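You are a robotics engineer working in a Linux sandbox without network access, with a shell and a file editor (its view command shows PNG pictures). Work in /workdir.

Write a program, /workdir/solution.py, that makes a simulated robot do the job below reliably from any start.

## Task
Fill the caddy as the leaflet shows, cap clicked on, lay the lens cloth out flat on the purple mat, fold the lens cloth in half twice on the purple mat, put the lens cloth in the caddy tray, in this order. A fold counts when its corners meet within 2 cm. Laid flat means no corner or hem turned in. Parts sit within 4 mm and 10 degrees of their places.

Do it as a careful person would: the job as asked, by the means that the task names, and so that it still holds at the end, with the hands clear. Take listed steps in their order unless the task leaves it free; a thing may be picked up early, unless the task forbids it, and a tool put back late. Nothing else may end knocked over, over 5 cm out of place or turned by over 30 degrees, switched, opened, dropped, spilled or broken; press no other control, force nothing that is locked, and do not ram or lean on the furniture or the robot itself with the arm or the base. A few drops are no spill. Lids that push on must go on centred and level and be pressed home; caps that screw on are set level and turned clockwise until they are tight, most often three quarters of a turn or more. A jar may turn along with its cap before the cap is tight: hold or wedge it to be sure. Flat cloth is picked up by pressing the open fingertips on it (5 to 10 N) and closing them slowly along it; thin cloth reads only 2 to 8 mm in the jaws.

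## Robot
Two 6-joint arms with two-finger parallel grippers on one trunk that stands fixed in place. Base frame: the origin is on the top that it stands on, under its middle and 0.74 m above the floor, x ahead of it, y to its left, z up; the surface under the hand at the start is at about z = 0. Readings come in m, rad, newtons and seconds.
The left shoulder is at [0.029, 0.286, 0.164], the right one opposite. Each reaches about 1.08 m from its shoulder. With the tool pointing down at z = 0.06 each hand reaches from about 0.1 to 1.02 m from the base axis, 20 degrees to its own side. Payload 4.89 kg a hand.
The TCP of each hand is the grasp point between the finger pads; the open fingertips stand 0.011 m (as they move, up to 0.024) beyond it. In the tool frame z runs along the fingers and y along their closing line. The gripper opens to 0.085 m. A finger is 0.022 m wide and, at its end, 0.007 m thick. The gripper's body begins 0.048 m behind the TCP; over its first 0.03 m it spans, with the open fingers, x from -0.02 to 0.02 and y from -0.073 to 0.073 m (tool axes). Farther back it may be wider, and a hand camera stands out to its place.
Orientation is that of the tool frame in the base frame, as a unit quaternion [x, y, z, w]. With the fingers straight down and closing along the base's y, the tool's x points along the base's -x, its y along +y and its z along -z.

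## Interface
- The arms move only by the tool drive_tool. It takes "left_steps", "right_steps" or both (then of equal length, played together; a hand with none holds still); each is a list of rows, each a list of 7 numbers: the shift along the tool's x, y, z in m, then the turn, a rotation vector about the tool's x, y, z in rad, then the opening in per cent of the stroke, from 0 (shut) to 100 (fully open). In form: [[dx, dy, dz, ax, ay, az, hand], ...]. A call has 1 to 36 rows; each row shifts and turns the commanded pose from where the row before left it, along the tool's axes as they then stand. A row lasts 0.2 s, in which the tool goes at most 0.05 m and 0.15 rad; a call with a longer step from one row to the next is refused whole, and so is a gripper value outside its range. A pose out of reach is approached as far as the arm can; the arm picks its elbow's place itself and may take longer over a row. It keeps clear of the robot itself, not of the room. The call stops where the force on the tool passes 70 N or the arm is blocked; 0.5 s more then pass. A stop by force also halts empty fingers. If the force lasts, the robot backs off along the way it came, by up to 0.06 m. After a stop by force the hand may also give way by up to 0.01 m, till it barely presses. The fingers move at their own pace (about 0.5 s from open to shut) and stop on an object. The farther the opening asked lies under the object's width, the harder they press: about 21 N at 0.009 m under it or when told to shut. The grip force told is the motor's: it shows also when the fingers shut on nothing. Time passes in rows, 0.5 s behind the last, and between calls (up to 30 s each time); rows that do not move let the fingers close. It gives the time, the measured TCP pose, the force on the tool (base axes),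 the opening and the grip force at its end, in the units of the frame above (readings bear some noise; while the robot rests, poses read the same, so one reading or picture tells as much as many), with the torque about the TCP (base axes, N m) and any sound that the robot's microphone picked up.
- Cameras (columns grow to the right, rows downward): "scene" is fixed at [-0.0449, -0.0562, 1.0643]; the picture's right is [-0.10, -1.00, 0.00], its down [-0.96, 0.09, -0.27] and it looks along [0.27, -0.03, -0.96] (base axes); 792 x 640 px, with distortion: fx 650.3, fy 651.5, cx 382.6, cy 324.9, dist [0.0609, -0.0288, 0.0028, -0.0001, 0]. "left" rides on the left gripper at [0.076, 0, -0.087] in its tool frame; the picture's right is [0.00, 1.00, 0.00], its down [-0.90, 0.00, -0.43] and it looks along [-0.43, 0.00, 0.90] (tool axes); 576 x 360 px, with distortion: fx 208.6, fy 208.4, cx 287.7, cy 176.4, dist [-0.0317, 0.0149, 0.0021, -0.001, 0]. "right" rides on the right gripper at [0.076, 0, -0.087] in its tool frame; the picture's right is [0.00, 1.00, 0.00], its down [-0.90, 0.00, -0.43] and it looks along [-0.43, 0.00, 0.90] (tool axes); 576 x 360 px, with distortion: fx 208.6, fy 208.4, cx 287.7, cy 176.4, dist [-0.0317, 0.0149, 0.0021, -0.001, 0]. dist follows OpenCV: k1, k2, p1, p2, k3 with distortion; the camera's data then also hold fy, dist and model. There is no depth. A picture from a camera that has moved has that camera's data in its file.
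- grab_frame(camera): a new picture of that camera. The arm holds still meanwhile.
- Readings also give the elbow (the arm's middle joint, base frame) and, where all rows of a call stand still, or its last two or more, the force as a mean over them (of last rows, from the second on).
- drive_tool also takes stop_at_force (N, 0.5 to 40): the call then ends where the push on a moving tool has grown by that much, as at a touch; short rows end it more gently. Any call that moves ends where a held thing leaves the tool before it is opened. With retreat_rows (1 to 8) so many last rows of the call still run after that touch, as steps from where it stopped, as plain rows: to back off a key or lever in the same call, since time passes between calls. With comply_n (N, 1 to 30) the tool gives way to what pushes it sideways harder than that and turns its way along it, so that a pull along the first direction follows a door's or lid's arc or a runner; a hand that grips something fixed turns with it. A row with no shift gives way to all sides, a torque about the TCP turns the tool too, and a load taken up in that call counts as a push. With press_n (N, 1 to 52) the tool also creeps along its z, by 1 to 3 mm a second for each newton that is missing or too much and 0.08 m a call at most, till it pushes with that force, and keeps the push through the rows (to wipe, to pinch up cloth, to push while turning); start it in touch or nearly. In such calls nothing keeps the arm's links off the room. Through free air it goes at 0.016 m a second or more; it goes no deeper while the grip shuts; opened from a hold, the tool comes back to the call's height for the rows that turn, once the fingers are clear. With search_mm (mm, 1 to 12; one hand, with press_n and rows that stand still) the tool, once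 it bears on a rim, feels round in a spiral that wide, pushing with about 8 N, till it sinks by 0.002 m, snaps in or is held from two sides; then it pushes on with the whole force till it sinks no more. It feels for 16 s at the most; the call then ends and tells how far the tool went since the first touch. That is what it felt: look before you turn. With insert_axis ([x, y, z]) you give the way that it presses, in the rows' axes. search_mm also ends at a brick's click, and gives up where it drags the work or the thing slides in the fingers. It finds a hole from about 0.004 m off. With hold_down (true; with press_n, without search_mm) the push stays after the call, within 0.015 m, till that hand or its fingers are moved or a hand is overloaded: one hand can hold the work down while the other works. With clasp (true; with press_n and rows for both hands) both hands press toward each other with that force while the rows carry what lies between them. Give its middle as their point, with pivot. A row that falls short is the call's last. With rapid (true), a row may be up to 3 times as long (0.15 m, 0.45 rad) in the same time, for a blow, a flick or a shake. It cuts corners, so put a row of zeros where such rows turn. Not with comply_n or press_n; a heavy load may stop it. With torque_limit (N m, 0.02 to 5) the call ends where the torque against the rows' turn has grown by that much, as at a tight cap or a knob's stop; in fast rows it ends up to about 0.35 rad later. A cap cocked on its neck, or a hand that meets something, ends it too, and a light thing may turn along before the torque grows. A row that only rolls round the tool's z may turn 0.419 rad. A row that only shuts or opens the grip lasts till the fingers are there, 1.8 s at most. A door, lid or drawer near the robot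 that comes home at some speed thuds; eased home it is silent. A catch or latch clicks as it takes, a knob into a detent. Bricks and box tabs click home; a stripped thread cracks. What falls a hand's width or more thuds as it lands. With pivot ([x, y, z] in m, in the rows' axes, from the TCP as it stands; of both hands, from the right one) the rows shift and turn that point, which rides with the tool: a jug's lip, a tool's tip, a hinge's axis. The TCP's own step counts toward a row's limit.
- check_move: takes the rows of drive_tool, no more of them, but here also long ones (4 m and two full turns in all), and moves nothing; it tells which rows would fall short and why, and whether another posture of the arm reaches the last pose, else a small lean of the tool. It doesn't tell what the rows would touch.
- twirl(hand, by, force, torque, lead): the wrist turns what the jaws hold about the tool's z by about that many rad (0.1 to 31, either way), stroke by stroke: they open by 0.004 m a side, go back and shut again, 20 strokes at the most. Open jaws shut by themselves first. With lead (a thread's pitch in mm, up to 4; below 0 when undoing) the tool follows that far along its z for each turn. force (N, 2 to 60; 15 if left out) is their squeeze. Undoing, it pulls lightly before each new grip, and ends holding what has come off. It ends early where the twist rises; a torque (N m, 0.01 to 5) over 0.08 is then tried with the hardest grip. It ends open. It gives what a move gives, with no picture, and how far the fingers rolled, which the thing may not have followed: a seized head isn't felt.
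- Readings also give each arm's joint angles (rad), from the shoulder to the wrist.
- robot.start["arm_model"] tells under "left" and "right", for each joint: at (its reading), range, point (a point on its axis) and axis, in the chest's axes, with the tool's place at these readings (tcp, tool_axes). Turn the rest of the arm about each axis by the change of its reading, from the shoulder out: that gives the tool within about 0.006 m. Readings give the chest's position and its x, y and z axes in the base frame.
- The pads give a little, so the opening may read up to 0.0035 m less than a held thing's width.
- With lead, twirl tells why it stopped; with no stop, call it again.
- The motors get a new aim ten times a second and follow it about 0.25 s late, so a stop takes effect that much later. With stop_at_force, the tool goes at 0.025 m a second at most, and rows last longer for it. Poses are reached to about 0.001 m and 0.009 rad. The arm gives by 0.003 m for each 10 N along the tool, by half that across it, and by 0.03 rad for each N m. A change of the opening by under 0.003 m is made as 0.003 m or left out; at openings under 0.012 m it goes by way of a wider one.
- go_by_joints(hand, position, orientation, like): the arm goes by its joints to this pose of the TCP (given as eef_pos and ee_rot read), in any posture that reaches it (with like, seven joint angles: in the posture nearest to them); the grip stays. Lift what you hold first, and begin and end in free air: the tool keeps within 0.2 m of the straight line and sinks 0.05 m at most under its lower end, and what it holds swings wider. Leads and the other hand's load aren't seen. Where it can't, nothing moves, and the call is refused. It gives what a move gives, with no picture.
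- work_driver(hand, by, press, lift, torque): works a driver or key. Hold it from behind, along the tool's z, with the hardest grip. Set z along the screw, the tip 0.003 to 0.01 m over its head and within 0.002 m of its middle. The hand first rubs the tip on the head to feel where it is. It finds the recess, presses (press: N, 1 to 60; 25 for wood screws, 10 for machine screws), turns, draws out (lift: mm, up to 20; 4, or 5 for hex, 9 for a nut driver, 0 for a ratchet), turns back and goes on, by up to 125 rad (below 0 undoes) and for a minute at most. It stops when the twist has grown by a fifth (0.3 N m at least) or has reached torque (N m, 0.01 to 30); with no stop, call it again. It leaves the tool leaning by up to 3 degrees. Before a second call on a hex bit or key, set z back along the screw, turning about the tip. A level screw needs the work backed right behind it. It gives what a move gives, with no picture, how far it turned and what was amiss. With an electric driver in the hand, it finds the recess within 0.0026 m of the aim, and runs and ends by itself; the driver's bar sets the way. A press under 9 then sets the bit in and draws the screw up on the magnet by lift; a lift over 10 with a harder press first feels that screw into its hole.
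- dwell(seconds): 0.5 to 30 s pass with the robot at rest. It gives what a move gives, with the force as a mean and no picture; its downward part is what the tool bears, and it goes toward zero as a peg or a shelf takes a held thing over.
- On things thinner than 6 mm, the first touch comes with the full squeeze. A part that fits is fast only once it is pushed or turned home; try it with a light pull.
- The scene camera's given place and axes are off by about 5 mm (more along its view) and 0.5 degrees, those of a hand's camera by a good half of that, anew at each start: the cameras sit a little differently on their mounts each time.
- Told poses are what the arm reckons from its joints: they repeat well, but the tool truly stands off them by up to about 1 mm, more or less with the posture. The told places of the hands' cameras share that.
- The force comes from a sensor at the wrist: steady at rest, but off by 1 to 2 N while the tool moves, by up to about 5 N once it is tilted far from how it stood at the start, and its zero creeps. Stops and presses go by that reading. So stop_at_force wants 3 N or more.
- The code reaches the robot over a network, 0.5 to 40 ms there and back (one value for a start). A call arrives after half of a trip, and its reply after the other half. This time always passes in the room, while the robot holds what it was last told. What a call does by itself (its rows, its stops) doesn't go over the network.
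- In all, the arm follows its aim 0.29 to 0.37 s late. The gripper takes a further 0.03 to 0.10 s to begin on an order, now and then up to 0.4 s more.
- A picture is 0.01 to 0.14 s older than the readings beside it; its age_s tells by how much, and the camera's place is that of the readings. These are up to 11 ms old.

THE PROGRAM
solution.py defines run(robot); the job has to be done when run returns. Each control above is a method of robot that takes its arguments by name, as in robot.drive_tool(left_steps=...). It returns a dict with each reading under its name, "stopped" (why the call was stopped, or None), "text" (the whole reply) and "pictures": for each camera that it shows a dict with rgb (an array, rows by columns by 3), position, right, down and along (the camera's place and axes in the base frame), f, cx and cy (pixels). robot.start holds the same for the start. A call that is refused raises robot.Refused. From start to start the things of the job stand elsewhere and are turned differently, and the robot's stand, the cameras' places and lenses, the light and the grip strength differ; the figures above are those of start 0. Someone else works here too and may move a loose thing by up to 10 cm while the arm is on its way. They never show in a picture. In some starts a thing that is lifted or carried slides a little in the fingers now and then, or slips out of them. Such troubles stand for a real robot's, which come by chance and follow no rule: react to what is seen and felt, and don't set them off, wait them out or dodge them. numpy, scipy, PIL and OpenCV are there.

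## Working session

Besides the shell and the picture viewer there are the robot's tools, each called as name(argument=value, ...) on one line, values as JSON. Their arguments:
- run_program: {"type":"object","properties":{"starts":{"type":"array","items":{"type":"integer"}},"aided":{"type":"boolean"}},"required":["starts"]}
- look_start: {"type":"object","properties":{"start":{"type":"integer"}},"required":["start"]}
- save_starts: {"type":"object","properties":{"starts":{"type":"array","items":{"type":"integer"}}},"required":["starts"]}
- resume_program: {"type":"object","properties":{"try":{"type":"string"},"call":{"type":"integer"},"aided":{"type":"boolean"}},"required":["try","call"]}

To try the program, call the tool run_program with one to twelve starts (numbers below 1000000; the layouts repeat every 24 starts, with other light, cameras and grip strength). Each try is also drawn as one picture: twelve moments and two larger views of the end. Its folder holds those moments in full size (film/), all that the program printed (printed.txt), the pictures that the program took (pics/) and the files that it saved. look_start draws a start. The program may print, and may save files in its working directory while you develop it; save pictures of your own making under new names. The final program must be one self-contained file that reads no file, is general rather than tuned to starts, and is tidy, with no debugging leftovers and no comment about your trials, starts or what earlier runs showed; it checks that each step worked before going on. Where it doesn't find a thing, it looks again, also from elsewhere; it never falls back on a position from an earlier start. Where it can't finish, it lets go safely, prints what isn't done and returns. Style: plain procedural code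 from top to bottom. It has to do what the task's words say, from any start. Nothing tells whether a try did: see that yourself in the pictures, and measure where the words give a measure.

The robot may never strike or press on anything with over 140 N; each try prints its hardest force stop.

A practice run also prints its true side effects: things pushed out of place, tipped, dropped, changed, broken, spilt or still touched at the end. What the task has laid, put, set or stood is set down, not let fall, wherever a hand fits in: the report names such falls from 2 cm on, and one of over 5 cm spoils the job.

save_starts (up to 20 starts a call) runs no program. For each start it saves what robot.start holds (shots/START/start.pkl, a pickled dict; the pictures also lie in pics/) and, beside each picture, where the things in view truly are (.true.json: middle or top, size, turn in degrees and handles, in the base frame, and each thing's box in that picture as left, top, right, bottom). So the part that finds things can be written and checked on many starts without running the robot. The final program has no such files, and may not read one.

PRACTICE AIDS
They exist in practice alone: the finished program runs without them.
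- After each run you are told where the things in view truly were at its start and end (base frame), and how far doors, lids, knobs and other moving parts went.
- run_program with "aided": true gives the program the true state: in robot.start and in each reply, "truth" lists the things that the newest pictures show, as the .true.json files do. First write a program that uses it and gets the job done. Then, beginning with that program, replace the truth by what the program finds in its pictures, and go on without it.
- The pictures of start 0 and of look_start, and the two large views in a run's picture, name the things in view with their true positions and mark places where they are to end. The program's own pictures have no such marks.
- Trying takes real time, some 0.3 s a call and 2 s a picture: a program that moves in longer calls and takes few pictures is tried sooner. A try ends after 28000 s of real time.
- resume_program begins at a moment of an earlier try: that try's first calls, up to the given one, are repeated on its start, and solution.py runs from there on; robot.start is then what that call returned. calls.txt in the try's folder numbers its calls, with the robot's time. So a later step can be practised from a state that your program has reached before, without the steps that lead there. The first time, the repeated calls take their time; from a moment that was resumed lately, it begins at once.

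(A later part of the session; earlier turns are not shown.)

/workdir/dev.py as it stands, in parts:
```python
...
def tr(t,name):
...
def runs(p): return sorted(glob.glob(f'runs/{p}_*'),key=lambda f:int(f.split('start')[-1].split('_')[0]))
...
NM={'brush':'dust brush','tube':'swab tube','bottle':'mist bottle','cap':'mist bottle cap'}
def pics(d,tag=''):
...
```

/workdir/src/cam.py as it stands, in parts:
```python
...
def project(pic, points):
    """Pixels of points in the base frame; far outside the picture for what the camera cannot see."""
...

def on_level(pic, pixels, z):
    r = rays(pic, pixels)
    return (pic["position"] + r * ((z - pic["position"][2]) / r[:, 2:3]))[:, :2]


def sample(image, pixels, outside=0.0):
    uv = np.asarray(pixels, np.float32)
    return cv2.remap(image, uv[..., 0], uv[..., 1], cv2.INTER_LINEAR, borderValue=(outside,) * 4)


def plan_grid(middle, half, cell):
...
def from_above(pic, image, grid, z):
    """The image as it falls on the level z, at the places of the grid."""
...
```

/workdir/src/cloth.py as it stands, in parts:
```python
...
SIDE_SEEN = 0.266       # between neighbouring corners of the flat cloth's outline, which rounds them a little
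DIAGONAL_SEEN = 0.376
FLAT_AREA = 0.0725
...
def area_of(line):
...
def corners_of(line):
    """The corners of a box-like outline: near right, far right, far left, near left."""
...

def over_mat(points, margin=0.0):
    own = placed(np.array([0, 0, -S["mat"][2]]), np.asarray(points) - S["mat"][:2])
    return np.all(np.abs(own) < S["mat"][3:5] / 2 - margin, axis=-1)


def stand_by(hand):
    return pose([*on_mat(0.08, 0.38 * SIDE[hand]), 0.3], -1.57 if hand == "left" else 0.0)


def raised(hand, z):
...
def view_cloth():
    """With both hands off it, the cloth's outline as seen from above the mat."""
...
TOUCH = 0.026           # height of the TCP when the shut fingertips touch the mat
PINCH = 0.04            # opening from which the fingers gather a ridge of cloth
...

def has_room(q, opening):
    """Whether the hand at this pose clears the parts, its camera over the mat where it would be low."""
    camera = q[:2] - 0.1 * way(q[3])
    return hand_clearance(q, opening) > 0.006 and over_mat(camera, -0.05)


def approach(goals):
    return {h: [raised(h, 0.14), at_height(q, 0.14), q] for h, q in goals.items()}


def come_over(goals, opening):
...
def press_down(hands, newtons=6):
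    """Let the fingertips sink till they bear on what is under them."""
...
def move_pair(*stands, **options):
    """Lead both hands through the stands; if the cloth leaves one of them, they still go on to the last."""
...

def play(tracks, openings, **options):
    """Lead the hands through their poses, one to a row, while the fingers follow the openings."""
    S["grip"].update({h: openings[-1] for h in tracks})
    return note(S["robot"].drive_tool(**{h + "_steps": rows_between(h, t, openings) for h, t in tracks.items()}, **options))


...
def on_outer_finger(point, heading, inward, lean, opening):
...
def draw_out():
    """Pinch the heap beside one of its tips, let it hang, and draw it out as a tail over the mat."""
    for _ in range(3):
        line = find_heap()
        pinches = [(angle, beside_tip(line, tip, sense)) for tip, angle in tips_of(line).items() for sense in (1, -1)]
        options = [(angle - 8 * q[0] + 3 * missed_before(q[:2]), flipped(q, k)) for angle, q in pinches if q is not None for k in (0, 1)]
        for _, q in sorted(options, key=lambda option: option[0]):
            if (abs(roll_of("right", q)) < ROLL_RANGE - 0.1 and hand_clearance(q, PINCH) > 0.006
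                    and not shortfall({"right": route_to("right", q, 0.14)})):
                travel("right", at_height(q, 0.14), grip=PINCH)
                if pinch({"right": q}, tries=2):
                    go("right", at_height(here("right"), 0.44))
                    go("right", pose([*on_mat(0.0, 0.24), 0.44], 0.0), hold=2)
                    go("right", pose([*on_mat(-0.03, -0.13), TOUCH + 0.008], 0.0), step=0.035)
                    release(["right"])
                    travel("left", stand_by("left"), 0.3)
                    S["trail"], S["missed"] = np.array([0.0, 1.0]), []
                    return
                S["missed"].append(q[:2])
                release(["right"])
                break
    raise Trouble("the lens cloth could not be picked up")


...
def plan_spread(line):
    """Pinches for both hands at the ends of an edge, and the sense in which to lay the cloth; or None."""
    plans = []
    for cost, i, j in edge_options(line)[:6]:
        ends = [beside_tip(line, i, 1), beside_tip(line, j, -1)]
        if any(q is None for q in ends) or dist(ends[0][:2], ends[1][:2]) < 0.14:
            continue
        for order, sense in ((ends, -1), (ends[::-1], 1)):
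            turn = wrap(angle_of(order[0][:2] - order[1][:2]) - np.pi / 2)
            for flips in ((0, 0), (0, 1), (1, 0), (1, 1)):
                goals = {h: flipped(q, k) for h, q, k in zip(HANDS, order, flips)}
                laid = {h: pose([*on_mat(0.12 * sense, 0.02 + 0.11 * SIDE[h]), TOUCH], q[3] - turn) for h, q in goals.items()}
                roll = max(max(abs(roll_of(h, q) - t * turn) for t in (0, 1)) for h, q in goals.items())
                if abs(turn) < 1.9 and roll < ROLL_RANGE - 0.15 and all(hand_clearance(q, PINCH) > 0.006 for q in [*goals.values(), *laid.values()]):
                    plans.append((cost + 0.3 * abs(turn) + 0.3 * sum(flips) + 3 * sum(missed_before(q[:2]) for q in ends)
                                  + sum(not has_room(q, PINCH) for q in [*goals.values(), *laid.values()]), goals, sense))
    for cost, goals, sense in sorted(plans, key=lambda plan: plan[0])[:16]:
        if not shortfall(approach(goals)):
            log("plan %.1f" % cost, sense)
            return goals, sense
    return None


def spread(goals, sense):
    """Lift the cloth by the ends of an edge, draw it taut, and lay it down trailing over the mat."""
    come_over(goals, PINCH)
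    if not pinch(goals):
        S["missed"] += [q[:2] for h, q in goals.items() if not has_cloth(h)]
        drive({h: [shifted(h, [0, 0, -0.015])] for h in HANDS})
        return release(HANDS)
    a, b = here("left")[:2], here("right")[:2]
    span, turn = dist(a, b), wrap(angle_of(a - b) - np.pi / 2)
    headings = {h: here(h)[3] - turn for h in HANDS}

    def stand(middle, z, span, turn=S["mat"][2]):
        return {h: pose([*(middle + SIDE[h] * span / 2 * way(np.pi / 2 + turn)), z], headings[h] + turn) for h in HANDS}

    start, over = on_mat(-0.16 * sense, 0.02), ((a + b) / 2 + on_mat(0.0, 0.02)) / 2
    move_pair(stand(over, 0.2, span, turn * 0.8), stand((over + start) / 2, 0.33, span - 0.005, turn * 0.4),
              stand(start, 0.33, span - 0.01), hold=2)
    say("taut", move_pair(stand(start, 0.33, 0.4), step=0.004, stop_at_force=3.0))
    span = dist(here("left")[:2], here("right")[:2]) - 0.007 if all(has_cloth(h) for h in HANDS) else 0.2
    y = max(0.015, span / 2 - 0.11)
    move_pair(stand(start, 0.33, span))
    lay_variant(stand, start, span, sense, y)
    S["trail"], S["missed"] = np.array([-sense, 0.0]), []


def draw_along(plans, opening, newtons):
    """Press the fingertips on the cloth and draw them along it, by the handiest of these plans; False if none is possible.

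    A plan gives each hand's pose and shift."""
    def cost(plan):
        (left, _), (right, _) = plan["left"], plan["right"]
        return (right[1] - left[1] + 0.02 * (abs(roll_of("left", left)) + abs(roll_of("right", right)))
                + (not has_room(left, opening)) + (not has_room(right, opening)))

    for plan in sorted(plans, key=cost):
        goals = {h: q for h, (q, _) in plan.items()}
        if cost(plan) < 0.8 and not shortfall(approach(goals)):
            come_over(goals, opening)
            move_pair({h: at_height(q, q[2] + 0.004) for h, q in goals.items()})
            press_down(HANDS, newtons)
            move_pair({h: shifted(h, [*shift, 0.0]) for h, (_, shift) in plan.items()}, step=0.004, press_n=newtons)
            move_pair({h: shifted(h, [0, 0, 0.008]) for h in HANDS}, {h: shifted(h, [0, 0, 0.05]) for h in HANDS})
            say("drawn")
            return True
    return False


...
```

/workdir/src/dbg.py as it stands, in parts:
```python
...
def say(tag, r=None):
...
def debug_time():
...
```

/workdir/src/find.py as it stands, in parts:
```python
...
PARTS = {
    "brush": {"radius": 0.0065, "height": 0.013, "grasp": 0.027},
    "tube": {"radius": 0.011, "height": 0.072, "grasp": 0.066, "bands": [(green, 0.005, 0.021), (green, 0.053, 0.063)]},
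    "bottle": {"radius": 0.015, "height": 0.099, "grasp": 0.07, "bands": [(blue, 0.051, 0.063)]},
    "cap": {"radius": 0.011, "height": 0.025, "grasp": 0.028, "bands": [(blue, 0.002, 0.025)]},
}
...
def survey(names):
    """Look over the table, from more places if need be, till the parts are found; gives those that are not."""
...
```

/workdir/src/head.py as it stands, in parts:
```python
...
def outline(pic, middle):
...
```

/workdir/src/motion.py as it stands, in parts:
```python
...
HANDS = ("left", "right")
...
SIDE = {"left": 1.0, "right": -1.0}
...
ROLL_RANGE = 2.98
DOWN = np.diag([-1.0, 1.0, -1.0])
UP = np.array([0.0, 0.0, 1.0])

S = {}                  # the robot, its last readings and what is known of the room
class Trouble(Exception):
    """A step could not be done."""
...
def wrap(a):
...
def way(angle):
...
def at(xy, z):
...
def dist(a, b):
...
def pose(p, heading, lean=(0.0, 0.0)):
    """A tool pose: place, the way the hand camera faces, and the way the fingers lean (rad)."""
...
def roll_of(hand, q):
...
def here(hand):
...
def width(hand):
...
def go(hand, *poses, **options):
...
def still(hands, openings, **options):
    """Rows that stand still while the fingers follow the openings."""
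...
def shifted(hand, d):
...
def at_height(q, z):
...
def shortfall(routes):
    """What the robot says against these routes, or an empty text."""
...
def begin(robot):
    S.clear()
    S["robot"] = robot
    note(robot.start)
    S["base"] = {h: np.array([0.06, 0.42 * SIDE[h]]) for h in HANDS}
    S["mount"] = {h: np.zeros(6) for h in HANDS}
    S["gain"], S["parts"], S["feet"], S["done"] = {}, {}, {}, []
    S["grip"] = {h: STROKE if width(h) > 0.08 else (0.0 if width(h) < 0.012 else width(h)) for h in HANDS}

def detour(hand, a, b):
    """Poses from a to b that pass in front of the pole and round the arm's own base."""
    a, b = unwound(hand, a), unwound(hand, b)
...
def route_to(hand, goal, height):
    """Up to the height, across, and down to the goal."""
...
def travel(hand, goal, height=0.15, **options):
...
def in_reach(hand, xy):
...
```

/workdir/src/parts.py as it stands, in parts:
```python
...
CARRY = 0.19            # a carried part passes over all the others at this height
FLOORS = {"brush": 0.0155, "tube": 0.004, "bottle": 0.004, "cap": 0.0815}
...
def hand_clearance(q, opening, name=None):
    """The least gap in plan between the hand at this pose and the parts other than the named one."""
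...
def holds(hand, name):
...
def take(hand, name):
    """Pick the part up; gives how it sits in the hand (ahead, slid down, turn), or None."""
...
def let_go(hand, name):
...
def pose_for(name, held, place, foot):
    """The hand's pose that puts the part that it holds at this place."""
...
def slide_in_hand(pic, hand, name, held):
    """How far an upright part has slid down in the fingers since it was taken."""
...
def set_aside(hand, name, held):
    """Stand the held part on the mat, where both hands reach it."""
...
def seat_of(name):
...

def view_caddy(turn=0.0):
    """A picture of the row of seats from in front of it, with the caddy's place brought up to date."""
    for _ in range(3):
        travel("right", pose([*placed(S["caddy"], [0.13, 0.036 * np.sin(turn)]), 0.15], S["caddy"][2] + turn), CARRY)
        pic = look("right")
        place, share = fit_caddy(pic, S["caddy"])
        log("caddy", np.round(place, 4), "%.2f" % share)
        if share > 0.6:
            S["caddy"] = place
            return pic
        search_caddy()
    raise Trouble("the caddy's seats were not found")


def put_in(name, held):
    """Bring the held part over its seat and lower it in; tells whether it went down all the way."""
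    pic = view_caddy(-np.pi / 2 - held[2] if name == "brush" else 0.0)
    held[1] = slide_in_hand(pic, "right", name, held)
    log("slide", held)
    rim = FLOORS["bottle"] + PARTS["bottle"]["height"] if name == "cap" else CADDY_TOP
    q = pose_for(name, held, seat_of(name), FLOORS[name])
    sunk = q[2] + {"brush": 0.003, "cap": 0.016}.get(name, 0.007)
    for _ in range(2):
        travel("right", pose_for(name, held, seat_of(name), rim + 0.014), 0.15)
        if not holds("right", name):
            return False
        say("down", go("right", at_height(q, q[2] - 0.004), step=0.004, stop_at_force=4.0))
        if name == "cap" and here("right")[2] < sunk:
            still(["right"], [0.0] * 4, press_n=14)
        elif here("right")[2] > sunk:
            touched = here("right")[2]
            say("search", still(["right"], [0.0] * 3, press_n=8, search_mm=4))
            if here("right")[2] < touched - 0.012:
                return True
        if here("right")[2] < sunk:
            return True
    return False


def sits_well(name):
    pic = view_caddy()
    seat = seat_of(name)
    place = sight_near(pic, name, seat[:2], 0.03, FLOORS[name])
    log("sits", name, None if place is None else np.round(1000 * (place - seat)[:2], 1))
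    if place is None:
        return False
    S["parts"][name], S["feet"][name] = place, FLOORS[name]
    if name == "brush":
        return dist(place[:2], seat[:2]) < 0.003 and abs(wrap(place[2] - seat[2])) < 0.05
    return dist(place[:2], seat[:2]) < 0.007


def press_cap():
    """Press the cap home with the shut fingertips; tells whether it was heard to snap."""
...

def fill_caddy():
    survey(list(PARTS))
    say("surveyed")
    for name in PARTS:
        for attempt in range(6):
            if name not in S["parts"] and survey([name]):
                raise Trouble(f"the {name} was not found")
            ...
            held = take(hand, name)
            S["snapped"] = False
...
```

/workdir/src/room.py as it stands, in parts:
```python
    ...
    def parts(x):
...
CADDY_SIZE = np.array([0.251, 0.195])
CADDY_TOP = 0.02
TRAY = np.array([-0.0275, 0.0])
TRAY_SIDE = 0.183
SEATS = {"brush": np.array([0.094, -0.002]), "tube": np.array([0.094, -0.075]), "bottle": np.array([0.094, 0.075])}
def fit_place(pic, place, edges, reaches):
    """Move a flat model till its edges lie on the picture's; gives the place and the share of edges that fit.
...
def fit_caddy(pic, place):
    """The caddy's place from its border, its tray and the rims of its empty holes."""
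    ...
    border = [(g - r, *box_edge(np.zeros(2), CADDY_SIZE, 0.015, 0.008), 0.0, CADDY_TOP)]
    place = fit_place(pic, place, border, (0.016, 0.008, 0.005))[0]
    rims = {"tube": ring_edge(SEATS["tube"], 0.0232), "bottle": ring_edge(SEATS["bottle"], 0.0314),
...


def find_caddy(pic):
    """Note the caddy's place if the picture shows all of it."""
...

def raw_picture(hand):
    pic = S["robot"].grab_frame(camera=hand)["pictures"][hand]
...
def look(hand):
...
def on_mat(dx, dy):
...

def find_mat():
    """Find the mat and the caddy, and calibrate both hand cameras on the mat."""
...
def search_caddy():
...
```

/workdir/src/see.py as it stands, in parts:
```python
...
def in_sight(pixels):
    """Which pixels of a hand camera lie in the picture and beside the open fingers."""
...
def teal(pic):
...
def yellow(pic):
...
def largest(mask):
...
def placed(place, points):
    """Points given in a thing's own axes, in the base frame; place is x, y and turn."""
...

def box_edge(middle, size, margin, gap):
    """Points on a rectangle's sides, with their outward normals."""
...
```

```bash
cat /tmp/before.txt; echo; cat /tmp/after.txt
```

```text
('after_bottle', 'bottle') 5 miss 0 [1.8 2.4 2.7]
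('after_bottle', 'tube') 5 miss 0 [2.3 3.1 3.5]
('after_cap', 'bottle') 5 miss 1 [1.8 2.7 3. ]
('after_cap', 'cap') 5 miss 0 [1.9 3.5 4.1]
('after_cap', 'tube') 5 miss 0 [2.4 3.2 3.5]
('after_tube', 'tube') 5 miss 0 [1.  2.7 3.3]
('at_bottle', 'bottle') 5 miss 0 [1.8 2.8 2.9]
('at_bottle', 'cap') 2 miss 0 [3.  4.6 5. ]
('at_cap', 'cap') 5 miss 0 [2.1 2.5 2.8]
('at_tube', 'bottle') 3 miss 0 [2.7 3.6 3.9]
('at_tube', 'cap') 3 miss 0 [1.6 1.9 2. ]
('at_tube', 'tube') 5 miss 0 [0.9 2.6 2.8]
('hover', 'bottle') 10 miss 0 [2.1 2.5 2.7]
('hover', 'cap') 5 miss 0 [1.9 4.  4.9]
('hover', 'tube') 15 miss 0 [2.3 3.6 4.3]
('hover_over', 'bottle') 40 miss 2 [1.9 2.8 4. ]
('hover_over', 'cap') 24 miss 1 [1.5 2.8 4. ]
('hover_over', 'tube') 22 miss 1 [1.  2.4 2.8]
('run', 'bottle') 29 miss 1 [4.5 7.4 9.6]
('run', 'cap') 24 miss 0 [3.5 5.7 8.2]
('run', 'tube') 34 miss 1 [ 4.1  7.  13. ]
('search_caddy', 'bottle') 5 miss 0 [2.  3.  3.4]
('search_caddy', 'cap') 1 miss 0 [2.9 2.9 2.9]
('search_caddy', 'tube') 5 miss 1 [2.8 3.7 4. ]
('seat', 'bottle') 10 miss 0 [2.5 3.4 3.5]
('seat', 'cap') 5 miss 0 [1.6 2.6 2.7]
('seat', 'tube') 15 miss 0 [1.6 3.1 3.5]
('sight_closely', 'bottle') 9 miss 0 [2.2 2.7 2.7]
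('sight_closely', 'cap') 13 miss 1 [2.3 3.1 9.2]
('sight_closely', 'tube') 8 miss 0 [1.2 2.5 2.8]
('survey', 'bottle') 94 miss 1 [ 2.2  4.1 14.3]
('survey', 'cap') 113 miss 48 [1.4 2.6 9.5]
('survey', 'tube') 93 miss 0 [1.7 3.7 6.8]
('take', 'bottle') 19 miss 3 [ 1.3  5.7 12.9]
('take', 'cap') 14 miss 0 [1.6 3.2 4.3]
('take', 'tube') 17 miss 0 [1.6 4.2 4.7]
('view_caddy', 'bottle') 50 miss 5 [1.7 2.9 3.7]
('view_caddy', 'cap') 18 miss 0 [1.2 2.2 2.4]
('view_caddy', 'tube') 72 miss 0 [1.2 1.9 2.5]
('view_cloth', 'bottle') 20 miss 2 [2.3 4.3 5.1]
('view_cloth', 'cap') 20 miss 0 [ 1.3  3.  11.3]
('view_cloth', 'tube') 20 miss 0 [1.3 2.1 2.2]
[[0.44 0.68 0.92 0.99 1.  ]
 [0.15 0.32 1.03 1.79 2.64]
 [0.01 0.03 0.19 0.43 0.9 ]]
bad 96 [0.75 0.84 0.93 1.  ]

('after_bottle', 'bottle') 5 miss 0 [1.9 2.3 2.4]
('after_bottle', 'tube') 5 miss 0 [2.2 3.2 3.6]
('after_cap', 'bottle') 5 miss 1 [1.8 2.5 2.7]
('after_cap', 'cap') 5 miss 0 [1.9 3.1 3.5]
('after_cap', 'tube') 5 miss 0 [2.4 3.2 3.6]
('after_tube', 'tube') 5 miss 0 [1.  2.8 3.4]
('at_bottle', 'bottle') 5 miss 0 [1.7 2.9 2.9]
('at_bottle', 'cap') 2 miss 0 [3.  4.6 5. ]
('at_cap', 'cap') 5 miss 0 [2.1 2.6 2.8]
('at_tube', 'bottle') 3 miss 0 [2.8 3.6 3.8]
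('at_tube', 'cap') 3 miss 0 [1.6 1.9 2. ]
('at_tube', 'tube') 5 miss 0 [0.9 2.7 2.9]
('hover', 'bottle') 10 miss 0 [2.  2.6 2.7]
('hover', 'cap') 5 miss 0 [1.9 2.4 2.7]
('hover', 'tube') 15 miss 0 [2.3 3.6 4.3]
('hover_over', 'bottle') 40 miss 2 [1.9 3.3 4.6]
('hover_over', 'cap') 24 miss 1 [1.5 2.8 3.9]
('hover_over', 'tube') 22 miss 1 [1.1 2.4 2.9]
('run', 'bottle') 29 miss 1 [4.5 7.6 9.7]
('run', 'cap') 24 miss 0 [3.5 5.6 8.2]
('run', 'tube') 34 miss 1 [ 4.1  7.5 14.4]
('search_caddy', 'bottle') 5 miss 0 [1.1 2.4 2.7]
('search_caddy', 'cap') 1 miss 0 [2.9 2.9 2.9]
('search_caddy', 'tube') 5 miss 1 [2.9 3.8 4.1]
('seat', 'bottle') 10 miss 0 [2.2 3.3 3.5]
('seat', 'cap') 5 miss 0 [1.4 2.6 2.6]
('seat', 'tube') 15 miss 0 [1.6 3.2 3.6]
('sight_closely', 'bottle') 9 miss 0 [2.1 2.8 2.8]
('sight_closely', 'cap') 13 miss 1 [2.3 3.1 9.1]
('sight_closely', 'tube') 8 miss 0 [1.1 2.6 2.9]
('survey', 'bottle') 94 miss 2 [ 2.2  4.  10.3]
('survey', 'cap') 113 miss 48 [1.5 2.6 9.5]
('survey', 'tube') 93 miss 0 [1.7 3.6 6.8]
('take', 'bottle') 19 miss 1 [1.  3.5 4.3]
('take', 'cap') 14 miss 0 [1.7 3.2 4.4]
('take', 'tube') 17 miss 0 [1.6 4.2 4.7]
('view_caddy', 'bottle') 50 miss 0 [1.6 2.9 3.4]
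('view_caddy', 'cap') 18 miss 0 [1.1 2.1 2.4]
('view_caddy', 'tube') 72 miss 0 [1.2 1.9 2.5]
('view_cloth', 'bottle') 20 miss 2 [2.3 4.4 4.9]
('view_cloth', 'cap') 20 miss 0 [ 1.3  2.9 10.2]
('view_cloth', 'tube') 20 miss 0 [1.2 2.1 2.2]
[[0.74 0.93 1.   1.   1.  ]
 [0.03 0.33 0.98 1.54 2.02]
 [0.   0.03 0.13 0.37 0.57]]
bad 96 [0.81 0.91 0.98 1.  ]
```

```bash
cd /workdir && python3 - <<'E'
s=open('/workdir/src/room.py').read()
s=s.replace('''def find_caddy(pic):''','''def caddy_misfit(pic, place):
    """For the worst side in sight, the share of it along which the caddy's colour does not end at this place's border."""
    points, normals = box_edge(np.zeros(2), CADDY_SIZE, 0.015, 0.008)
    inner, outer = (project(pic, np.c_[placed(place, points + step * normals), np.full(len(points), z)])
                    for step, z in ((-0.003, CADDY_TOP), (0.006, CADDY_TOP)))
    mask, seen = teal(pic), in_sight(inner) & in_sight(outer)
    wrong = sample(mask, inner[None])[0] - sample(mask, outer[None])[0] < 0.5
    sides = [seen & np.all(normals == normal, axis=1) for normal in np.unique(normals, axis=0)]
    return max((wrong[side].mean() for side in sides if side.sum() > 8), default=1.0)


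def find_caddy(pic):''')
open('/workdir/src/room.py','w').write(s)
E
cat > /tmp/u5.py <<'E'
exec(open('dev.py').read())
exec(open('src/parts.py').read())
good=[]; bad=[]
rng=np.random.default_rng(0)
for d in runs('014')+runs('015'):
  for n,p,t,r in pics(d,'view_caddy'):
        c=tr(t,'cleaning caddy'); place=np.array([*c['centre'][:2],np.radians(c['yaw'])]); place[2]=wrap(4*place[2])/4
        S['done']=[k for k in ('brush','tube','bottle') if (x:=tr(t,NM[k])) and dist(x['centre'][:2],placed(place,SEATS[k]))<0.01 and x['centre'][2]<0.08]
        for off in (0.003,0.012,0.02,0.04):
            f,sh=fit_caddy(p,place+[*(off*way(rng.uniform(0,7))),rng.normal(0,0.03)]); 
            e=dist(placed(f,SEATS['brush']),placed(place,SEATS['brush']))
            (bad if e>0.003 else good).append((sh,caddy_misfit(p,f),1000*e,off))
good=np.array(good);bad=np.array(bad)
print(len(good),np.round(np.percentile(good,[0,5,50,95,100],axis=0).T,2)); print(len(bad),np.round(np.percentile(bad,[0,5,50,95,100],axis=0).T,2))
print(np.round(bad[bad[:,1]<0.8],2)); print(np.round(good[good[:,1]>0.5],2))
E
python3 /tmp/u5.py
```

```text
196 [[0.74 0.8  1.   1.   1.  ]
 [0.   0.   0.2  0.37 0.52]
 [0.03 0.09 0.98 1.67 2.37]
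 [0.   0.   0.01 0.01 0.02]]
188 [[4.300e-01 5.700e-01 8.600e-01 1.000e+00 1.000e+00]
 [2.400e-01 5.200e-01 1.000e+00 1.000e+00 1.000e+00]
 [1.144e+01 1.427e+01 2.858e+01 4.250e+01 5.331e+01]
 [1.000e-02 2.000e-02 4.000e-02 4.000e-02 4.000e-02]]
[[9.000e-01 5.200e-01 1.636e+01 2.000e-02]
 [9.800e-01 5.200e-01 1.728e+01 2.000e-02]
 [8.200e-01 5.200e-01 1.554e+01 2.000e-02]
 [9.000e-01 5.200e-01 1.529e+01 2.000e-02]
 [9.100e-01 5.200e-01 1.574e+01 2.000e-02]
 [1.000e+00 5.200e-01 1.562e+01 2.000e-02]
 [9.500e-01 5.200e-01 1.589e+01 2.000e-02]
 [8.400e-01 2.400e-01 3.958e+01 4.000e-02]
 [8.500e-01 2.400e-01 3.916e+01 4.000e-02]
 [8.500e-01 5.200e-01 1.670e+01 2.000e-02]
 [9.100e-01 5.200e-01 1.591e+01 2.000e-02]
 [6.800e-01 2.900e-01 4.027e+01 4.000e-02]
 [8.800e-01 5.200e-01 1.510e+01 2.000e-02]
 [8.500e-01 5.200e-01 1.493e+01 2.000e-02]
 [6.600e-01 3.800e-01 3.914e+01 4.000e-02]
 [1.000e+00 5.200e-01 1.604e+01 2.000e-02]
 [8.700e-01 5.200e-01 1.556e+01 2.000e-02]
 [9.400e-01 5.200e-01 1.497e+01 2.000e-02]
 [9.100e-01 5.200e-01 1.514e+01 2.000e-02]
 [9.700e-01 5.200e-01 1.445e+01 2.000e-02]
 [7.200e-01 2.400e-01 3.900e+01 4.000e-02]]
[[1.   0.52 0.93 0.  ]
 [1.   0.52 0.93 0.01]
 [0.98 0.52 1.19 0.  ]
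 [0.98 0.52 1.19 0.01]
 [0.82 0.52 1.18 0.  ]
 [0.82 0.52 1.19 0.01]
 [0.81 0.52 1.2  0.02]]
```

```bash
cd /workdir && python3 - <<'E'
s=open('src/room.py').read()
a=s.index('def caddy_misfit'); b=s.index('def raw_picture')
s=s[:a]+'''def find_caddy(pic, least=0.6):
    """Note the caddy's place if the picture shows at least this share of it in its own colour."""
    cell, mask, covered = 0.003, teal(pic), yellow(pic)
    grid = plan_grid((0.35, -0.2), (0.4, 0.7), 0.01)
    middle = grid[largest(from_above(pic, mask, grid, CADDY_TOP) > 0.5)]
    best, place = least, None
    for turn in np.arange(-0.6, 0.61, 0.05) if len(middle) else []:
        grid = placed(np.append(middle.mean(0), turn), plan_grid((0.0, 0.0), (0.24, 0.24), cell))
        pixels = project(pic, np.dstack([grid, np.full(grid.shape[:2], CADDY_TOP)]))
        votes = sample(2 * mask + covered - 1, pixels) * in_sight(pixels)
        share = ndimage.uniform_filter(votes, np.round(CADDY_SIZE / cell).astype(int), mode="constant")
        if share.max() > best:
            best, place = share.max(), np.append(grid.reshape(-1, 2)[share.argmax()], turn)
    if place is None:
        return False
    place, fitting = fit_caddy(pic, place)
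    log("caddy", np.round(place, 4), "%.2f %.2f" % (best, fitting))
    if fitting > 0.6:
        S["caddy"] = place
    return fitting > 0.6


'''+s[b:]
s=s.replace("place = fit_place(pic, place, border, (0.016, 0.008, 0.005))[0]","place = fit_place(pic, place, border, (0.012, 0.006))[0]")
open('src/room.py','w').write(s)
E
cat > /tmp/u5.py <<'E'
exec(open('dev.py').read())
exec(open('src/parts.py').read())
import time
L=[]
def log(*a): L.append(a)
rows=[]
for d in runs('014')+runs('015')+runs('033')[:4]:
  for n,p,t,r in pics(d,''):
        if not any(k in n for k in ('view_caddy','search_caddy','tray')): continue
        c=tr(t,'cleaning caddy'); place=np.array([*c['centre'][:2],np.radians(c['yaw'])]); place[2]=wrap(4*place[2])/4
        S['done']=[k for k in ('brush','tube','bottle') if (x:=tr(t,NM[k])) and dist(x['centre'][:2],placed(place,SEATS[k]))<0.01 and x['centre'][2]<0.08]
        t0=time.time(); ok=find_caddy(p,0.1); 
        if not ok: print(d,n,'FAIL',L[-1]); continue
        f=S['caddy']; e=dist(placed(f,SEATS['brush']),placed(place,SEATS['brush']))
        rows.append((*map(float,L[-1][2].split()),1000*e,time.time()-t0))
        if e>0.0025 or 'view_caddy' not in n or rows[-1][0]<0.35: print(d,n,np.round(rows[-1],2))
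print(np.round(np.percentile(rows,[0,5,50,95,100],axis=0).T,2))
E
python3 /tmp/u5.py
```

```text
runs/014_start2 028_right_view_caddy [ 0.35  0.9  41.14  0.16]
runs/014_start14 020_right_view_caddy [ 0.36  0.89 39.11  0.15]
runs/014_start14 023_right_view_caddy [ 0.34  0.83 39.04  0.16]
runs/014_start14 027_right_view_caddy [ 0.35  0.86 39.22  0.16]
runs/014_start14 028_right_view_caddy [ 0.36  0.85 39.    0.15]
runs/014_start15 023_right_view_caddy [ 0.36  0.81 40.09  0.16]
runs/014_start15 026_right_view_caddy [ 0.35  0.79 40.02  0.16]
runs/014_start15 027_right_view_caddy [ 0.36  0.85 39.75  0.17]
runs/014_start16 022_right_view_caddy [ 0.34  0.82 39.56  0.16]
runs/014_start16 025_right_view_caddy [ 0.34  0.84 39.63  0.16]
runs/014_start16 028_right_view_caddy [ 0.34  0.79 39.43  0.15]
runs/014_start16 029_right_view_caddy [ 0.33  0.85 39.24  0.16]
runs/014_start28 025_right_view_caddy [ 0.34  0.71 40.14  0.16]
runs/014_start28 028_right_view_caddy [ 0.33  0.8  40.84  0.16]
runs/014_start28 029_right_view_caddy [ 0.34  0.84 39.99  0.17]
runs/015_start3 019_right_view_caddy [ 0.37  0.82 39.11  0.17]
runs/015_start3 022_right_view_caddy [ 0.37  0.86 38.59  0.16]
runs/015_start3 023_right_view_caddy [ 0.37  0.83 38.66  0.16]
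runs/015_start7 028_right_view_caddy [ 0.35  0.77 38.66  0.17]
runs/015_start7 031_right_view_caddy [ 0.36  0.9  39.16  0.17]
runs/015_start7 032_right_view_caddy [ 0.36  0.86 39.43  0.15]
runs/015_start12 019_right_view_caddy [ 0.35  0.78 39.52  0.17]
runs/015_start12 022_right_view_caddy [ 0.35  0.88 39.51  0.16]
runs/015_start12 023_right_view_caddy [ 0.35  0.8  39.57  0.17]
runs/015_start19 022_right_view_caddy [ 0.34  0.81 39.92  0.17]
runs/015_start19 037_right_view_caddy [ 0.34  0.75 39.36  0.17]
runs/015_start19 041_right_view_caddy [ 0.34  0.86 39.53  0.2 ]
runs/015_start19 045_right_view_caddy [ 0.35  0.84 39.7   0.18]
runs/015_start19 049_right_view_caddy [ 0.34  0.84 39.15  0.2 ]
runs/015_start21 019_right_view_caddy [ 0.35  0.63 39.25  0.17]
runs/015_start21 020_right_search_caddy [0.77 1.   1.19 0.16]
runs/015_start21 021_right_view_caddy [ 0.35  0.63 38.84  0.19]
runs/015_start21 022_right_search_caddy [0.77 1.   1.54 0.18]
runs/015_start21 023_right_view_caddy FAIL ('caddy', array([ 0.3109, -0.2793, -0.0029]), '0.36 0.59')
runs/015_start21 024_right_search_caddy [0.77 1.   1.51 0.17]
runs/015_start21 025_right_search_caddy [ 0.75  1.   38.97  0.19]
runs/015_start21 026_right_search_caddy [ 0.76  1.   37.34  0.17]
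runs/015_start23 019_right_view_caddy [ 0.35  0.77 39.09  0.17]
runs/015_start23 022_right_view_caddy [ 0.34  0.86 39.47  0.16]
runs/015_start23 023_right_view_caddy [ 0.34  0.81 39.05  0.18]
runs/033_start0 036_right_tray [0.42 1.   0.62 0.19]
runs/033_start3 025_right_tray [0.46 1.   0.86 0.17]
[[3.300e-01 3.400e-01 3.900e-01 8.800e-01 9.100e-01]
 [6.300e-01 7.600e-01 1.000e+00 1.000e+00 1.000e+00]
 [3.000e-02 3.600e-01 1.190e+00 3.999e+01 4.114e+01]
 [1.500e-01 1.500e-01 1.600e-01 2.000e-01 2.700e-01]]
```

```bash
cd /workdir && sed -i 's/votes = sample(2 \* mask + covered - 1, pixels)/votes = sample(1.3 * mask + 0.3 * covered - 0.3, pixels)/' src/room.py && python3 /tmp/u5.py
```

```text
runs/015_start21 020_right_search_caddy [0.85 1.   1.19 0.16]
runs/015_start21 022_right_search_caddy [0.85 1.   1.54 0.15]
runs/015_start21 024_right_search_caddy [0.85 1.   1.51 0.15]
runs/015_start21 025_right_search_caddy [0.81 1.   3.23 0.17]
runs/015_start21 026_right_search_caddy [0.82 1.   0.6  0.2 ]
runs/033_start0 036_right_tray [0.48 1.   0.62 0.18]
runs/033_start3 025_right_tray [0.52 1.   0.85 0.16]
[[0.38 0.39 0.43 0.91 0.93]
 [0.75 0.81 1.   1.   1.  ]
 [0.03 0.11 0.99 1.74 3.23]
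 [0.14 0.15 0.16 0.19 0.24]]
```

```bash
cd /workdir && for d in runs/014_start1[456] runs/014_start28 runs/015_start{12,23,3,7}; do echo $d; grep -A100 "part cap" $d/log.txt | grep -i "down\|press\|snap\|search\|sits\|slide" | cut -c1-170 | head -8; done; echo; grep "^\[down\|^\[search" runs/015_start{12,23,3,7}/log.txt | cut -c1-140 | head -30
```

```text
runs/014_start14
[down] #78 t=108/181 r 446 -206 131 h0.0 w22.4 stopped in row 6 (right hand): the force on the tool changed by as muc 
[search] #79 t=125/218 r 447 -202 132 h0.0 w22.4  
[down] #81 t=127/223 r 445 -206 131 h0.0 w22.4 stopped in row 5 (right hand): the force on the tool changed by as muc 
[search] #82 t=144/254 r 440 -204 132 h0.0 w22.4  
[down] #84 t=147/259 r 446 -207 131 h0.0 w22.4 stopped in row 5 (right hand): the force on the tool changed by as muc 
[search] #85 t=164/286 r 447 -202 132 h0.0 w22.4  
[down] #104 t=188/321 r 444 -207 117 h0.0 w22.4 stopped in row 9 (right hand): the force on the tool changed by as muc 
  #105 t=190 STOP stopped in row 3 (right hand): it sank and bears again, or is held from two sides; the commanded pose is now the measured one ['heard: snap']
runs/014_start15
  #86 t=113 STOP stopped in row 10 (right hand): the force on the tool changed by as much as was asked; the commanded pose now lies on the row's line, as far along as the
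[down] #86 t=113/176 r 445 -307 111 h-0.0 w22.8 stopped in row 10 (right hand): the force on the tool changed by as mu 
[press] #92 t=121/187 r 446 -307 130 h-0.0 w0.0  
[press] #93 t=124/191 r 447 -307 129 h-0.0 w0.0  
[press] #94 t=126/195 r 447 -308 129 h-0.0 w0.0  
sits cap [-0.5  1.1  4.5]
runs/014_start16
[down] #87 t=144/240 r 398 -262 121 h0.0 w22.7 stopped in row 8 (right hand): the force on the tool changed by as muc 
[search] #88 t=162/280 r 398 -257 121 h0.0 w22.7  
[down] #90 t=164/285 r 398 -262 120 h-0.0 w22.7 stopped in row 8 (right hand): the force on the tool changed by as muc 
[search] #91 t=182/314 r 393 -260 120 h-0.0 w22.7  
[down] #93 t=185/319 r 399 -262 121 h-0.0 w22.7 stopped in row 8 (right hand): the force on the tool changed by as muc 
[search] #94 t=202/356 r 398 -257 121 h-0.0 w22.7  
[down] #110 t=224/390 r 395 -263 118 h-0.0 w22.7 stopped in row 10 (right hand): the force on the tool changed by as mu 
[search] #111 t=241/420 r 394 -258 118 h-0.0 w22.7  
runs/014_start28
[down] #97 t=117/181 r 396 -256 111 h-0.0 w22.8 stopped in row 10 (right hand): the force on the tool changed by as mu 
  #103 t=125 STOP None ['heard: snap']
[press] #103 t=125/192 r 395 -256 130 h-0.0 w0.0  
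sits cap [-0.9  1.4 -3.1]
runs/015_start12
slide [-0.00162368  0.         -0.        ]
[down] #77 t=104/119 r 446 -207 108 h-0.0 w22.3 stopped in row 10 (right hand): the force on the tool changed by as mu 
  #78 t=105 STOP None ['heard: snap']
[press] #84 t=113/130 r 446 -207 130 h0.0 w0.0  
sits cap [-0.   0.4]
runs/015_start23
slide [-0.00202702  0.         -0.        ]
[down] #79 t=128/160 r 447 -258 120 h0.0 w22.4 stopped in row 9 (right hand): the force on the tool changed by as muc 
  #86 t=138 STOP None ['heard: snap']
[press] #86 t=138/172 r 446 -257 130 h-0.0 w0.0  
sits cap [-1.5  1.3]
runs/015_start3
slide [-0.00065215  0.         -0.        ]
[down] #77 t=103/126 r 447 -307 119 h0.0 w22.4 stopped in row 9 (right hand): the force on the tool changed by as muc 
  #84 t=112 STOP None ['heard: snap']
[press] #84 t=112/140 r 448 -308 129 h-0.0 w0.0  
sits cap [-0.3  0.6]
runs/015_start7
slide [-0.00131146  0.         -0.        ]
[down] #107 t=146/172 r 446 -206 120 h0.0 w22.6 stopped in row 8 (right hand): the force on the tool changed by as muc 
  #108 t=147 STOP None ['heard: snap']
[press] #114 t=155/181 r 446 -206 129 h0.0 w0.0  
sits cap [-1.4  2.5]

runs/015_start12/log.txt:[down] #29 t=39/44 r 444 -289 44 h1.6 w12.7 stopped in row 6 (right hand): the force on the tool changed by as muc 
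runs/015_start12/log.txt:[down] #45 t=61/70 r 445 -357 69 h0.0 w22.3 stopped in row 9 (right hand): the force on the tool changed by as muc 
runs/015_start12/log.txt:[down] #61 t=83/93 r 444 -207 74 h0.0 w30.0 stopped in row 9 (right hand): the force on the tool changed by as muc 
runs/015_start12/log.txt:[down] #77 t=104/119 r 446 -207 108 h-0.0 w22.3 stopped in row 10 (right hand): the force on the tool changed by as
runs/015_start23/log.txt:[down] #29 t=41/48 r 446 -325 44 h-1.6 w12.9 stopped in row 6 (right hand): the force on the tool changed by as muc
runs/015_start23/log.txt:[down] #45 t=63/75 r 445 -408 86 h0.0 w22.4 stopped in row 6 (right hand): the force on the tool changed by as muc 
runs/015_start23/log.txt:[search] #46 t=68/83 r 444 -407 70 h0.0 w22.4 stopped in row 3 (right hand): it sank and bears again, or is held fr
runs/015_start23/log.txt:[down] #62 t=90/107 r 444 -257 89 h0.0 w29.6 stopped in row 6 (right hand): the force on the tool changed by as muc
runs/015_start23/log.txt:[search] #63 t=108/130 r 444 -256 72 h0.0 w29.9  
runs/015_start23/log.txt:[down] #79 t=128/160 r 447 -258 120 h0.0 w22.4 stopped in row 9 (right hand): the force on the tool changed by as m
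runs/015_start3/log.txt:[down] #29 t=39/48 r 445 -375 44 h1.6 w12.9 stopped in row 6 (right hand): the force on the tool changed by as muc 
runs/015_start3/log.txt:[down] #45 t=62/74 r 445 -458 70 h0.0 w22.4 stopped in row 9 (right hand): the force on the tool changed by as muc 
runs/015_start3/log.txt:[down] #61 t=81/97 r 444 -308 74 h0.0 w30.0 stopped in row 9 (right hand): the force on the tool changed by as muc 
runs/015_start3/log.txt:[down] #77 t=103/126 r 447 -307 119 h0.0 w22.4 stopped in row 9 (right hand): the force on the tool changed by as mu
runs/015_start7/log.txt:[down] #58 t=65/76 r 444 -273 44 h-1.6 w12.9 stopped in row 6 (right hand): the force on the tool changed by as muc 
runs/015_start7/log.txt:[down] #74 t=90/101 r 446 -356 71 h-0.0 w22.2 stopped in row 9 (right hand): the force on the tool changed by as muc
runs/015_start7/log.txt:[down] #90 t=108/123 r 444 -206 90 h0.0 w30.0 stopped in row 6 (right hand): the force on the tool changed by as muc
runs/015_start7/log.txt:[search] #91 t=125/144 r 448 -206 74 h0.0 w30.0 stopped in row 3 (right hand): it sank and bears again, or is held f
runs/015_start7/log.txt:[down] #107 t=146/172 r 446 -206 120 h0.0 w22.6 stopped in row 8 (right hand): the force on the tool changed by as m
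```

```bash
cd /workdir && python3 - <<'E'
def sub(path, pairs):
    s=open(path).read()
    for a,b in pairs:
        if isinstance(a,tuple):
            i=s.index(a[0]); j=s.index(a[1],i) if a[1] else len(s); s=s[:i]+b+s[j:]
        else:
            assert s.count(a)==1,(path,a,s.count(a)); s=s.replace(a,b)
    open(path,'w').write(s)
open('sub.py','w').write('''def sub(path, pairs):
    s=open(path).read()
    for a,b in pairs:
        if isinstance(a,tuple):
            i=s.index(a[0]); j=s.index(a[1],i) if a[1] else len(s); s=s[:i]+b+s[j:]
        else:
            assert s.count(a)==1,(path,a,s.count(a)); s=s.replace(a,b)
    open(path,'w').write(s)
''')
sub('src/motion.py',[('UP = np.array([0.0, 0.0, 1.0])\n',''),
 ('S["gain"], S["parts"], S["feet"], S["done"] = {}, {}, {}, []','S["gain"], S["parts"], S["feet"], S["done"], S["missed"] = {}, {}, {}, [], []'),
 ('else width(h)) for h in HANDS}\n\ndef detour','else width(h)) for h in HANDS}\n\n\ndef detour')])
sub('src/cam.py',[(('def on_level','def sample'),'')])
sub('src/see.py',[('def box_edge(','''def within(place, size, points, margin=0.0):
    """Whether the points lie inside the rectangle at this place, by at least the margin."""
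    own = placed(np.array([0, 0, -place[2]]), np.asarray(points) - place[:2])
    return np.all(np.abs(own) < np.asarray(size) / 2 - margin, axis=-1)


def box_edge(''')])
sub('src/room.py',[('def find_mat():','''def over_mat(points, margin=0.0):
    return within(S["mat"][:3], S["mat"][3:5], points, margin)


def over_tray(points, margin=0.0):
    return within(np.append(placed(S["caddy"], TRAY), S["caddy"][2]), TRAY_SIDE, points, margin)


def find_mat():''')])
sub('src/parts.py',[(('def view_caddy','def sits_well'),'''def view_caddy(turn=0.0):
    """A picture of the row of seats from in front of it, with the caddy's place brought up to date."""
    for _ in range(4):
        old = S["caddy"]
        travel("right", pose([*placed(old, [0.13, 0.036 * np.sin(turn)]), 0.15], old[2] + turn), CARRY)
        pic = look("right")
        if not find_caddy(pic, 0.25):
            search_caddy()
        elif dist(old[:2], S["caddy"][:2]) < 0.01:
            return pic
    raise Trouble("the caddy's seats were not found")


def put_in(name, held):
    """Bring the held part over its seat and lower it in; tells whether it went down all the way."""
    rim = FLOORS["bottle"] + PARTS["bottle"]["height"] if name == "cap" else CADDY_TOP
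    for _ in range(3):
        pic = view_caddy(-np.pi / 2 - held[2] if name == "brush" else 0.0)
        held[1] = slide_in_hand(pic, "right", name, held)
        log("slide", held)
        q = pose_for(name, held, seat_of(name), FLOORS[name])
        sunk = q[2] + {"brush": 0.003, "cap": 0.016}.get(name, 0.007)
        travel("right", pose_for(name, held, seat_of(name), rim + 0.014), 0.15)
        if not holds("right", name):
            return False
        if not go("right", at_height(q, q[2] - 0.008), step=0.004, stop_at_force=4.0)["stopped"]:
            continue
        say("down")
        touched = here("right")[2]
        if touched > sunk:
            say("search", still(["right"], [0.0] * 3, press_n=8, search_mm=4))
        if here("right")[2] < max(sunk, touched - 0.012):
            if name == "cap":
                still(["right"], [0.0] * 4, press_n=14)
            return True
    return False


'''),
(('def fill_caddy',None),'''def seat_part(name):
    """One attempt to bring the part to its seat; tells whether it sits there."""
    if name not in S["parts"] and survey([name]):
        draw_out()      # it may lie under the cloth
        if survey([name]):
            raise Trouble(f"the {name} was not found")
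    hand = "right" if in_reach("right", S["parts"][name]) else "left"
    held = take(hand, name)
    if held is None:
        return False
    S["snapped"] = False
    if hand == "left" or not put_in(name, held):
        if holds(hand, name):
            set_aside(hand, name, held)
        return False
    let_go(hand, name)
    S["parts"][name], S["feet"][name] = seat_of(name), FLOORS[name]
    S["done"].append(name)
    clicked = name != "cap" or press_cap()
    if not (sits_well(name) and clicked):
        S["done"].remove(name)
    return name in S["done"]


def fill_caddy():
    survey(list(PARTS))
    say("surveyed")
    for name in PARTS:
        if not any(seat_part(name) for _ in range(7)):
            raise Trouble(f"the {name} could not be put in its place")
''')])
sub('src/cloth.py',[
(('def over_mat','def stand_by'),''),
(('def has_room','def approach'),'''def clears(q, opening):
    """Whether the hand at this pose clears the caddy's rim and the parts."""
    fingers = placed(q[[0, 1, 3]], list(product((-0.015, 0.015), np.linspace(-1, 1, 9) * (opening / 2 + 0.016))))
    return hand_clearance(q, opening) > 0.006 and not np.any(within(S["caddy"], CADDY_SIZE, fingers) & ~over_tray(fingers))


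def has_room(q, opening):
    """Whether the hand at this pose is clear, with its camera over the mat."""
    return clears(q, opening) and over_mat(q[:2] - 0.1 * way(q[3]), -0.05)


'''),
('''def play(tracks''','''def lift_off():
    move_pair({h: shifted(h, [0, 0, 0.008]) for h in HANDS}, {h: shifted(h, [0, 0, 0.05]) for h in HANDS})


def play(tracks'''),
('''            if (abs(roll_of("right", q)) < ROLL_RANGE - 0.1 and hand_clearance(q, PINCH) > 0.006
                    and not shortfall({"right": route_to("right", q, 0.14)})):''',
'''            if abs(roll_of("right", q)) < ROLL_RANGE - 0.1 and clears(q, PINCH) and not shortfall({"right": route_to("right", q, 0.14)}):'''),
('all(hand_clearance(q, PINCH) > 0.006 for q in [*goals.values(), *laid.values()])','all(clears(q, PINCH) for q in [*goals.values(), *laid.values()])'),
('def spread(goals, sense):','''def stroke_apart():
    """Open the fingers on the mat so that the outer ones stroke the held corners out flat."""
    press_down(HANDS, 3)
    openings = [0.012, 0.012, *np.linspace(0.016, 0.056, 11), *[0.056] * 4]
    strokes = [0.012, 0.013, *np.linspace(0.018, 0.062, 11), *np.linspace(0.065, 0.074, 4)]
    tracks = {}
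    for h in HANDS:
        q, inward = here(h), -SIDE[h] * way(S["mat"][2] + np.pi / 2)
        tracks[h] = [on_outer_finger(at(q[:2] - stroke * inward, q[2] - 0.024), q[3], inward, 0.0, opening)
                     for stroke, opening in zip(strokes, openings)]
    play(tracks, openings[:1] + openings[:-1], press_n=6)
    say("stroked")
    lift_off()


def spread(goals, sense):'''),
(('    y = max(0.015, span / 2 - 0.11)','def draw_along'),'''    y = max(0.015, span / 2 - 0.11)
    end = on_mat(0.11 * sense, y)
    move_pair(stand(start, 0.33, span))
    move_pair(stand(start, 0.28, span), stand(on_mat(0.06 * sense, y), 0.075, span), stand(end, 0.055, span), step=0.025)
    move_pair(stand(end, 0.047, span), stand(end, TOUCH + 0.003, max(span - 0.02, 0.14)), step=0.008)
    stroke_apart()
    S["trail"], S["missed"] = np.array([-sense, 0.0]), []


'''),
(('def draw_along',None),'''def draw_along(goals, shifts, newtons, step):
    """Press the fingertips on the cloth and draw them along it; tells whether the arms reach."""
    if shortfall(approach(goals)):
        return False
    come_over(goals, 0.03)
    move_pair({h: at_height(q, q[2] + 0.003) for h, q in goals.items()})
    press_down(HANDS, newtons)
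    move_pair({h: shifted(h, [*shifts[h], 0.0]) for h in HANDS}, step=step, press_n=newtons)
    lift_off()
    say("drawn")
    return True


def leaning_on(spot, heading, toward, lean):
    """The pose, fingers leaning toward that side, at which the lower corners of their tips touch the spot."""
    return pose([*(spot + (0.011 * np.cos(lean) - 0.023 * np.sin(lean)) * toward), TOUCH + 0.002], heading, lean * toward)


def smooth(line):
    """Slide the cloth along the mat by two corners while drawing them apart, which irons out its ridges."""
    c, turn = corners_of(line), S["mat"][2]
    sense = -1 if (c.mean(0) - S["mat"][:2]) @ way(turn) > 0 else 1
    ahead, goals, shifts = sense * way(turn), {}, {}
    for h, corner in zip(("right", "left"), c[[1, 2]] if sense > 0 else c[[0, 3]]):
        outward = SIDE[h] * way(turn + np.pi / 2)
        goals[h] = leaning_on(corner - 0.04 * ahead - 0.02 * outward, turn - np.pi / 2, outward, 0.25)
        shifts[h] = on_mat(0.153 * sense, 0.015 + 0.139 * SIDE[h]) - corner
    S["trail"] = -ahead
    return (max(np.linalg.norm(shift) for shift in shifts.values()) < 0.11 and all(clears(q, 0.03) for q in goals.values())
            and draw_along(goals, shifts, 5, 0.01))


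def lacks_of(c):
    """By how much each pair of corners lies closer together than on the flat cloth."""
    return [(DIAGONAL_SEEN if j == i + 2 else SIDE_SEEN) - dist(c[i], c[j]) for i in range(4) for j in range(i + 1, 4)]


def bluntness(line, corner):
    """How far the outline stays from the point where the two hems at this corner would meet."""
    i = np.argmin(np.linalg.norm(line - corner, axis=1))
    hems = [line[(i + sense * np.arange(9, 26)) % len(line)] for sense in (1, -1)]
    normals = [np.linalg.svd(hem - hem.mean(0))[2][1] for hem in hems]
    point = np.linalg.lstsq(normals, [n @ hem.mean(0) for n, hem in zip(normals, hems)], rcond=None)[0]
    return np.linalg.norm(line - point, axis=1).min()


def lies_flat(line):
    c = corners_of(line)
    return (area_of(line) > 0.99 * FLAT_AREA and max(lacks_of(c)) < 0.007 and over_mat(c).all()
            and max(bluntness(line, corner) for corner in c) < 0.01)


def lay_flat():
    """Spread and smooth the cloth till its outline is the whole square; gives that outline."""
    worth_smoothing = [0.82, 0.88, 0.92, 0.95, 0.97, 0.98, np.inf]      # share of the whole area, after so many strokes
    strokes, idle = 0, 0
    for _ in range(60):
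        line = view_cloth()
        if line is None or over_mat(line).mean() < 0.5 or idle > 2:
            draw_out()
            strokes, idle = 0, 0
        elif lies_flat(line):
            return line
        elif area_of(line) > worth_smoothing[strokes] * FLAT_AREA and smooth(line):
            strokes += 1
        elif plan := plan_spread(line):
            spread(*plan)
            strokes, idle = 0, idle + 1 if S["missed"] else 0
        else:
            idle = 3
        debug_time()
    raise Trouble("the lens cloth could not be laid flat")
''')])
E
python3 /tmp/t9.py 2>&1 | tail -5; for d in runs/036_*; do echo -n "${d##*start}: "; grep "^   area\|^\[taut" $d/log.txt | awk '{ if ($1=="area") printf "%s ", substr($2,2,3); else printf "| " }'; echo; done
```

```text
Traceback (most recent call last):
  File "/tmp/t9.py", line 3, in <module>
    for f in glob.glob(f'runs/{sys.argv[1]}_*/log.txt'):
                               ~~~~~~~~^^^
IndexError: list index out of range
13: .27 | .31 | .92 .88 .95 .94 .98 | .94 .97 .97 .94 .99 | .93 .98 .99 .00 .00 | .94 .97 
15: .24 | .29 | .77 | .85 .93 .98 .00 .99 | .88 .90 .93 .90 .96 | .82 .89 .90 .91 .91 | .84 
16: .26 | .50 | .90 .94 .01 .00 .01 | .93 .91 .98 .97 .01 | .88 .88 .91 .93 .94 | .86 .93 
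18: .28 | .61 | .67 | .79 | .88 .86 .93 .00 .99 | .93 .95 .00 .01 .99 | .90 | .84 .61 
22: .27 | .36 | .87 .94 .01 .01 .02 | .88 .96 .98 .96 .01 | .87 | .91 .96 .99 .01 .95 | .92 
23: .30 | .37 | .50 | .98 .00 .00 .99 .01 | .90 | .96 .00 .00 .01 .00 | .98 .00 .00 .00 .99 
3: .28 | .32 | .86 .91 .96 .97 .96 | .90 .95 .98 .62 | .92 .93 .94 .94 .97 | .80 .88 .86 .84 .87 
4: .30 | .40 | .40 | .75 | .91 .97 .00 .00 .01 | .93 .95 .98 | .86 .89 .95 .97 .98 | .88 
5: .23 | .32 | .78 | .89 .94 .94 .93 .94 | .95 .98 .99 .00 .00 | .90 .00 .98 .00 .01 | .95 .00 
8: .31 .31 | .57 | .60 | .93 .00 .00 .01 .00 | .96 .98 .00 .01 .02 | .92 | .89 .86 
```

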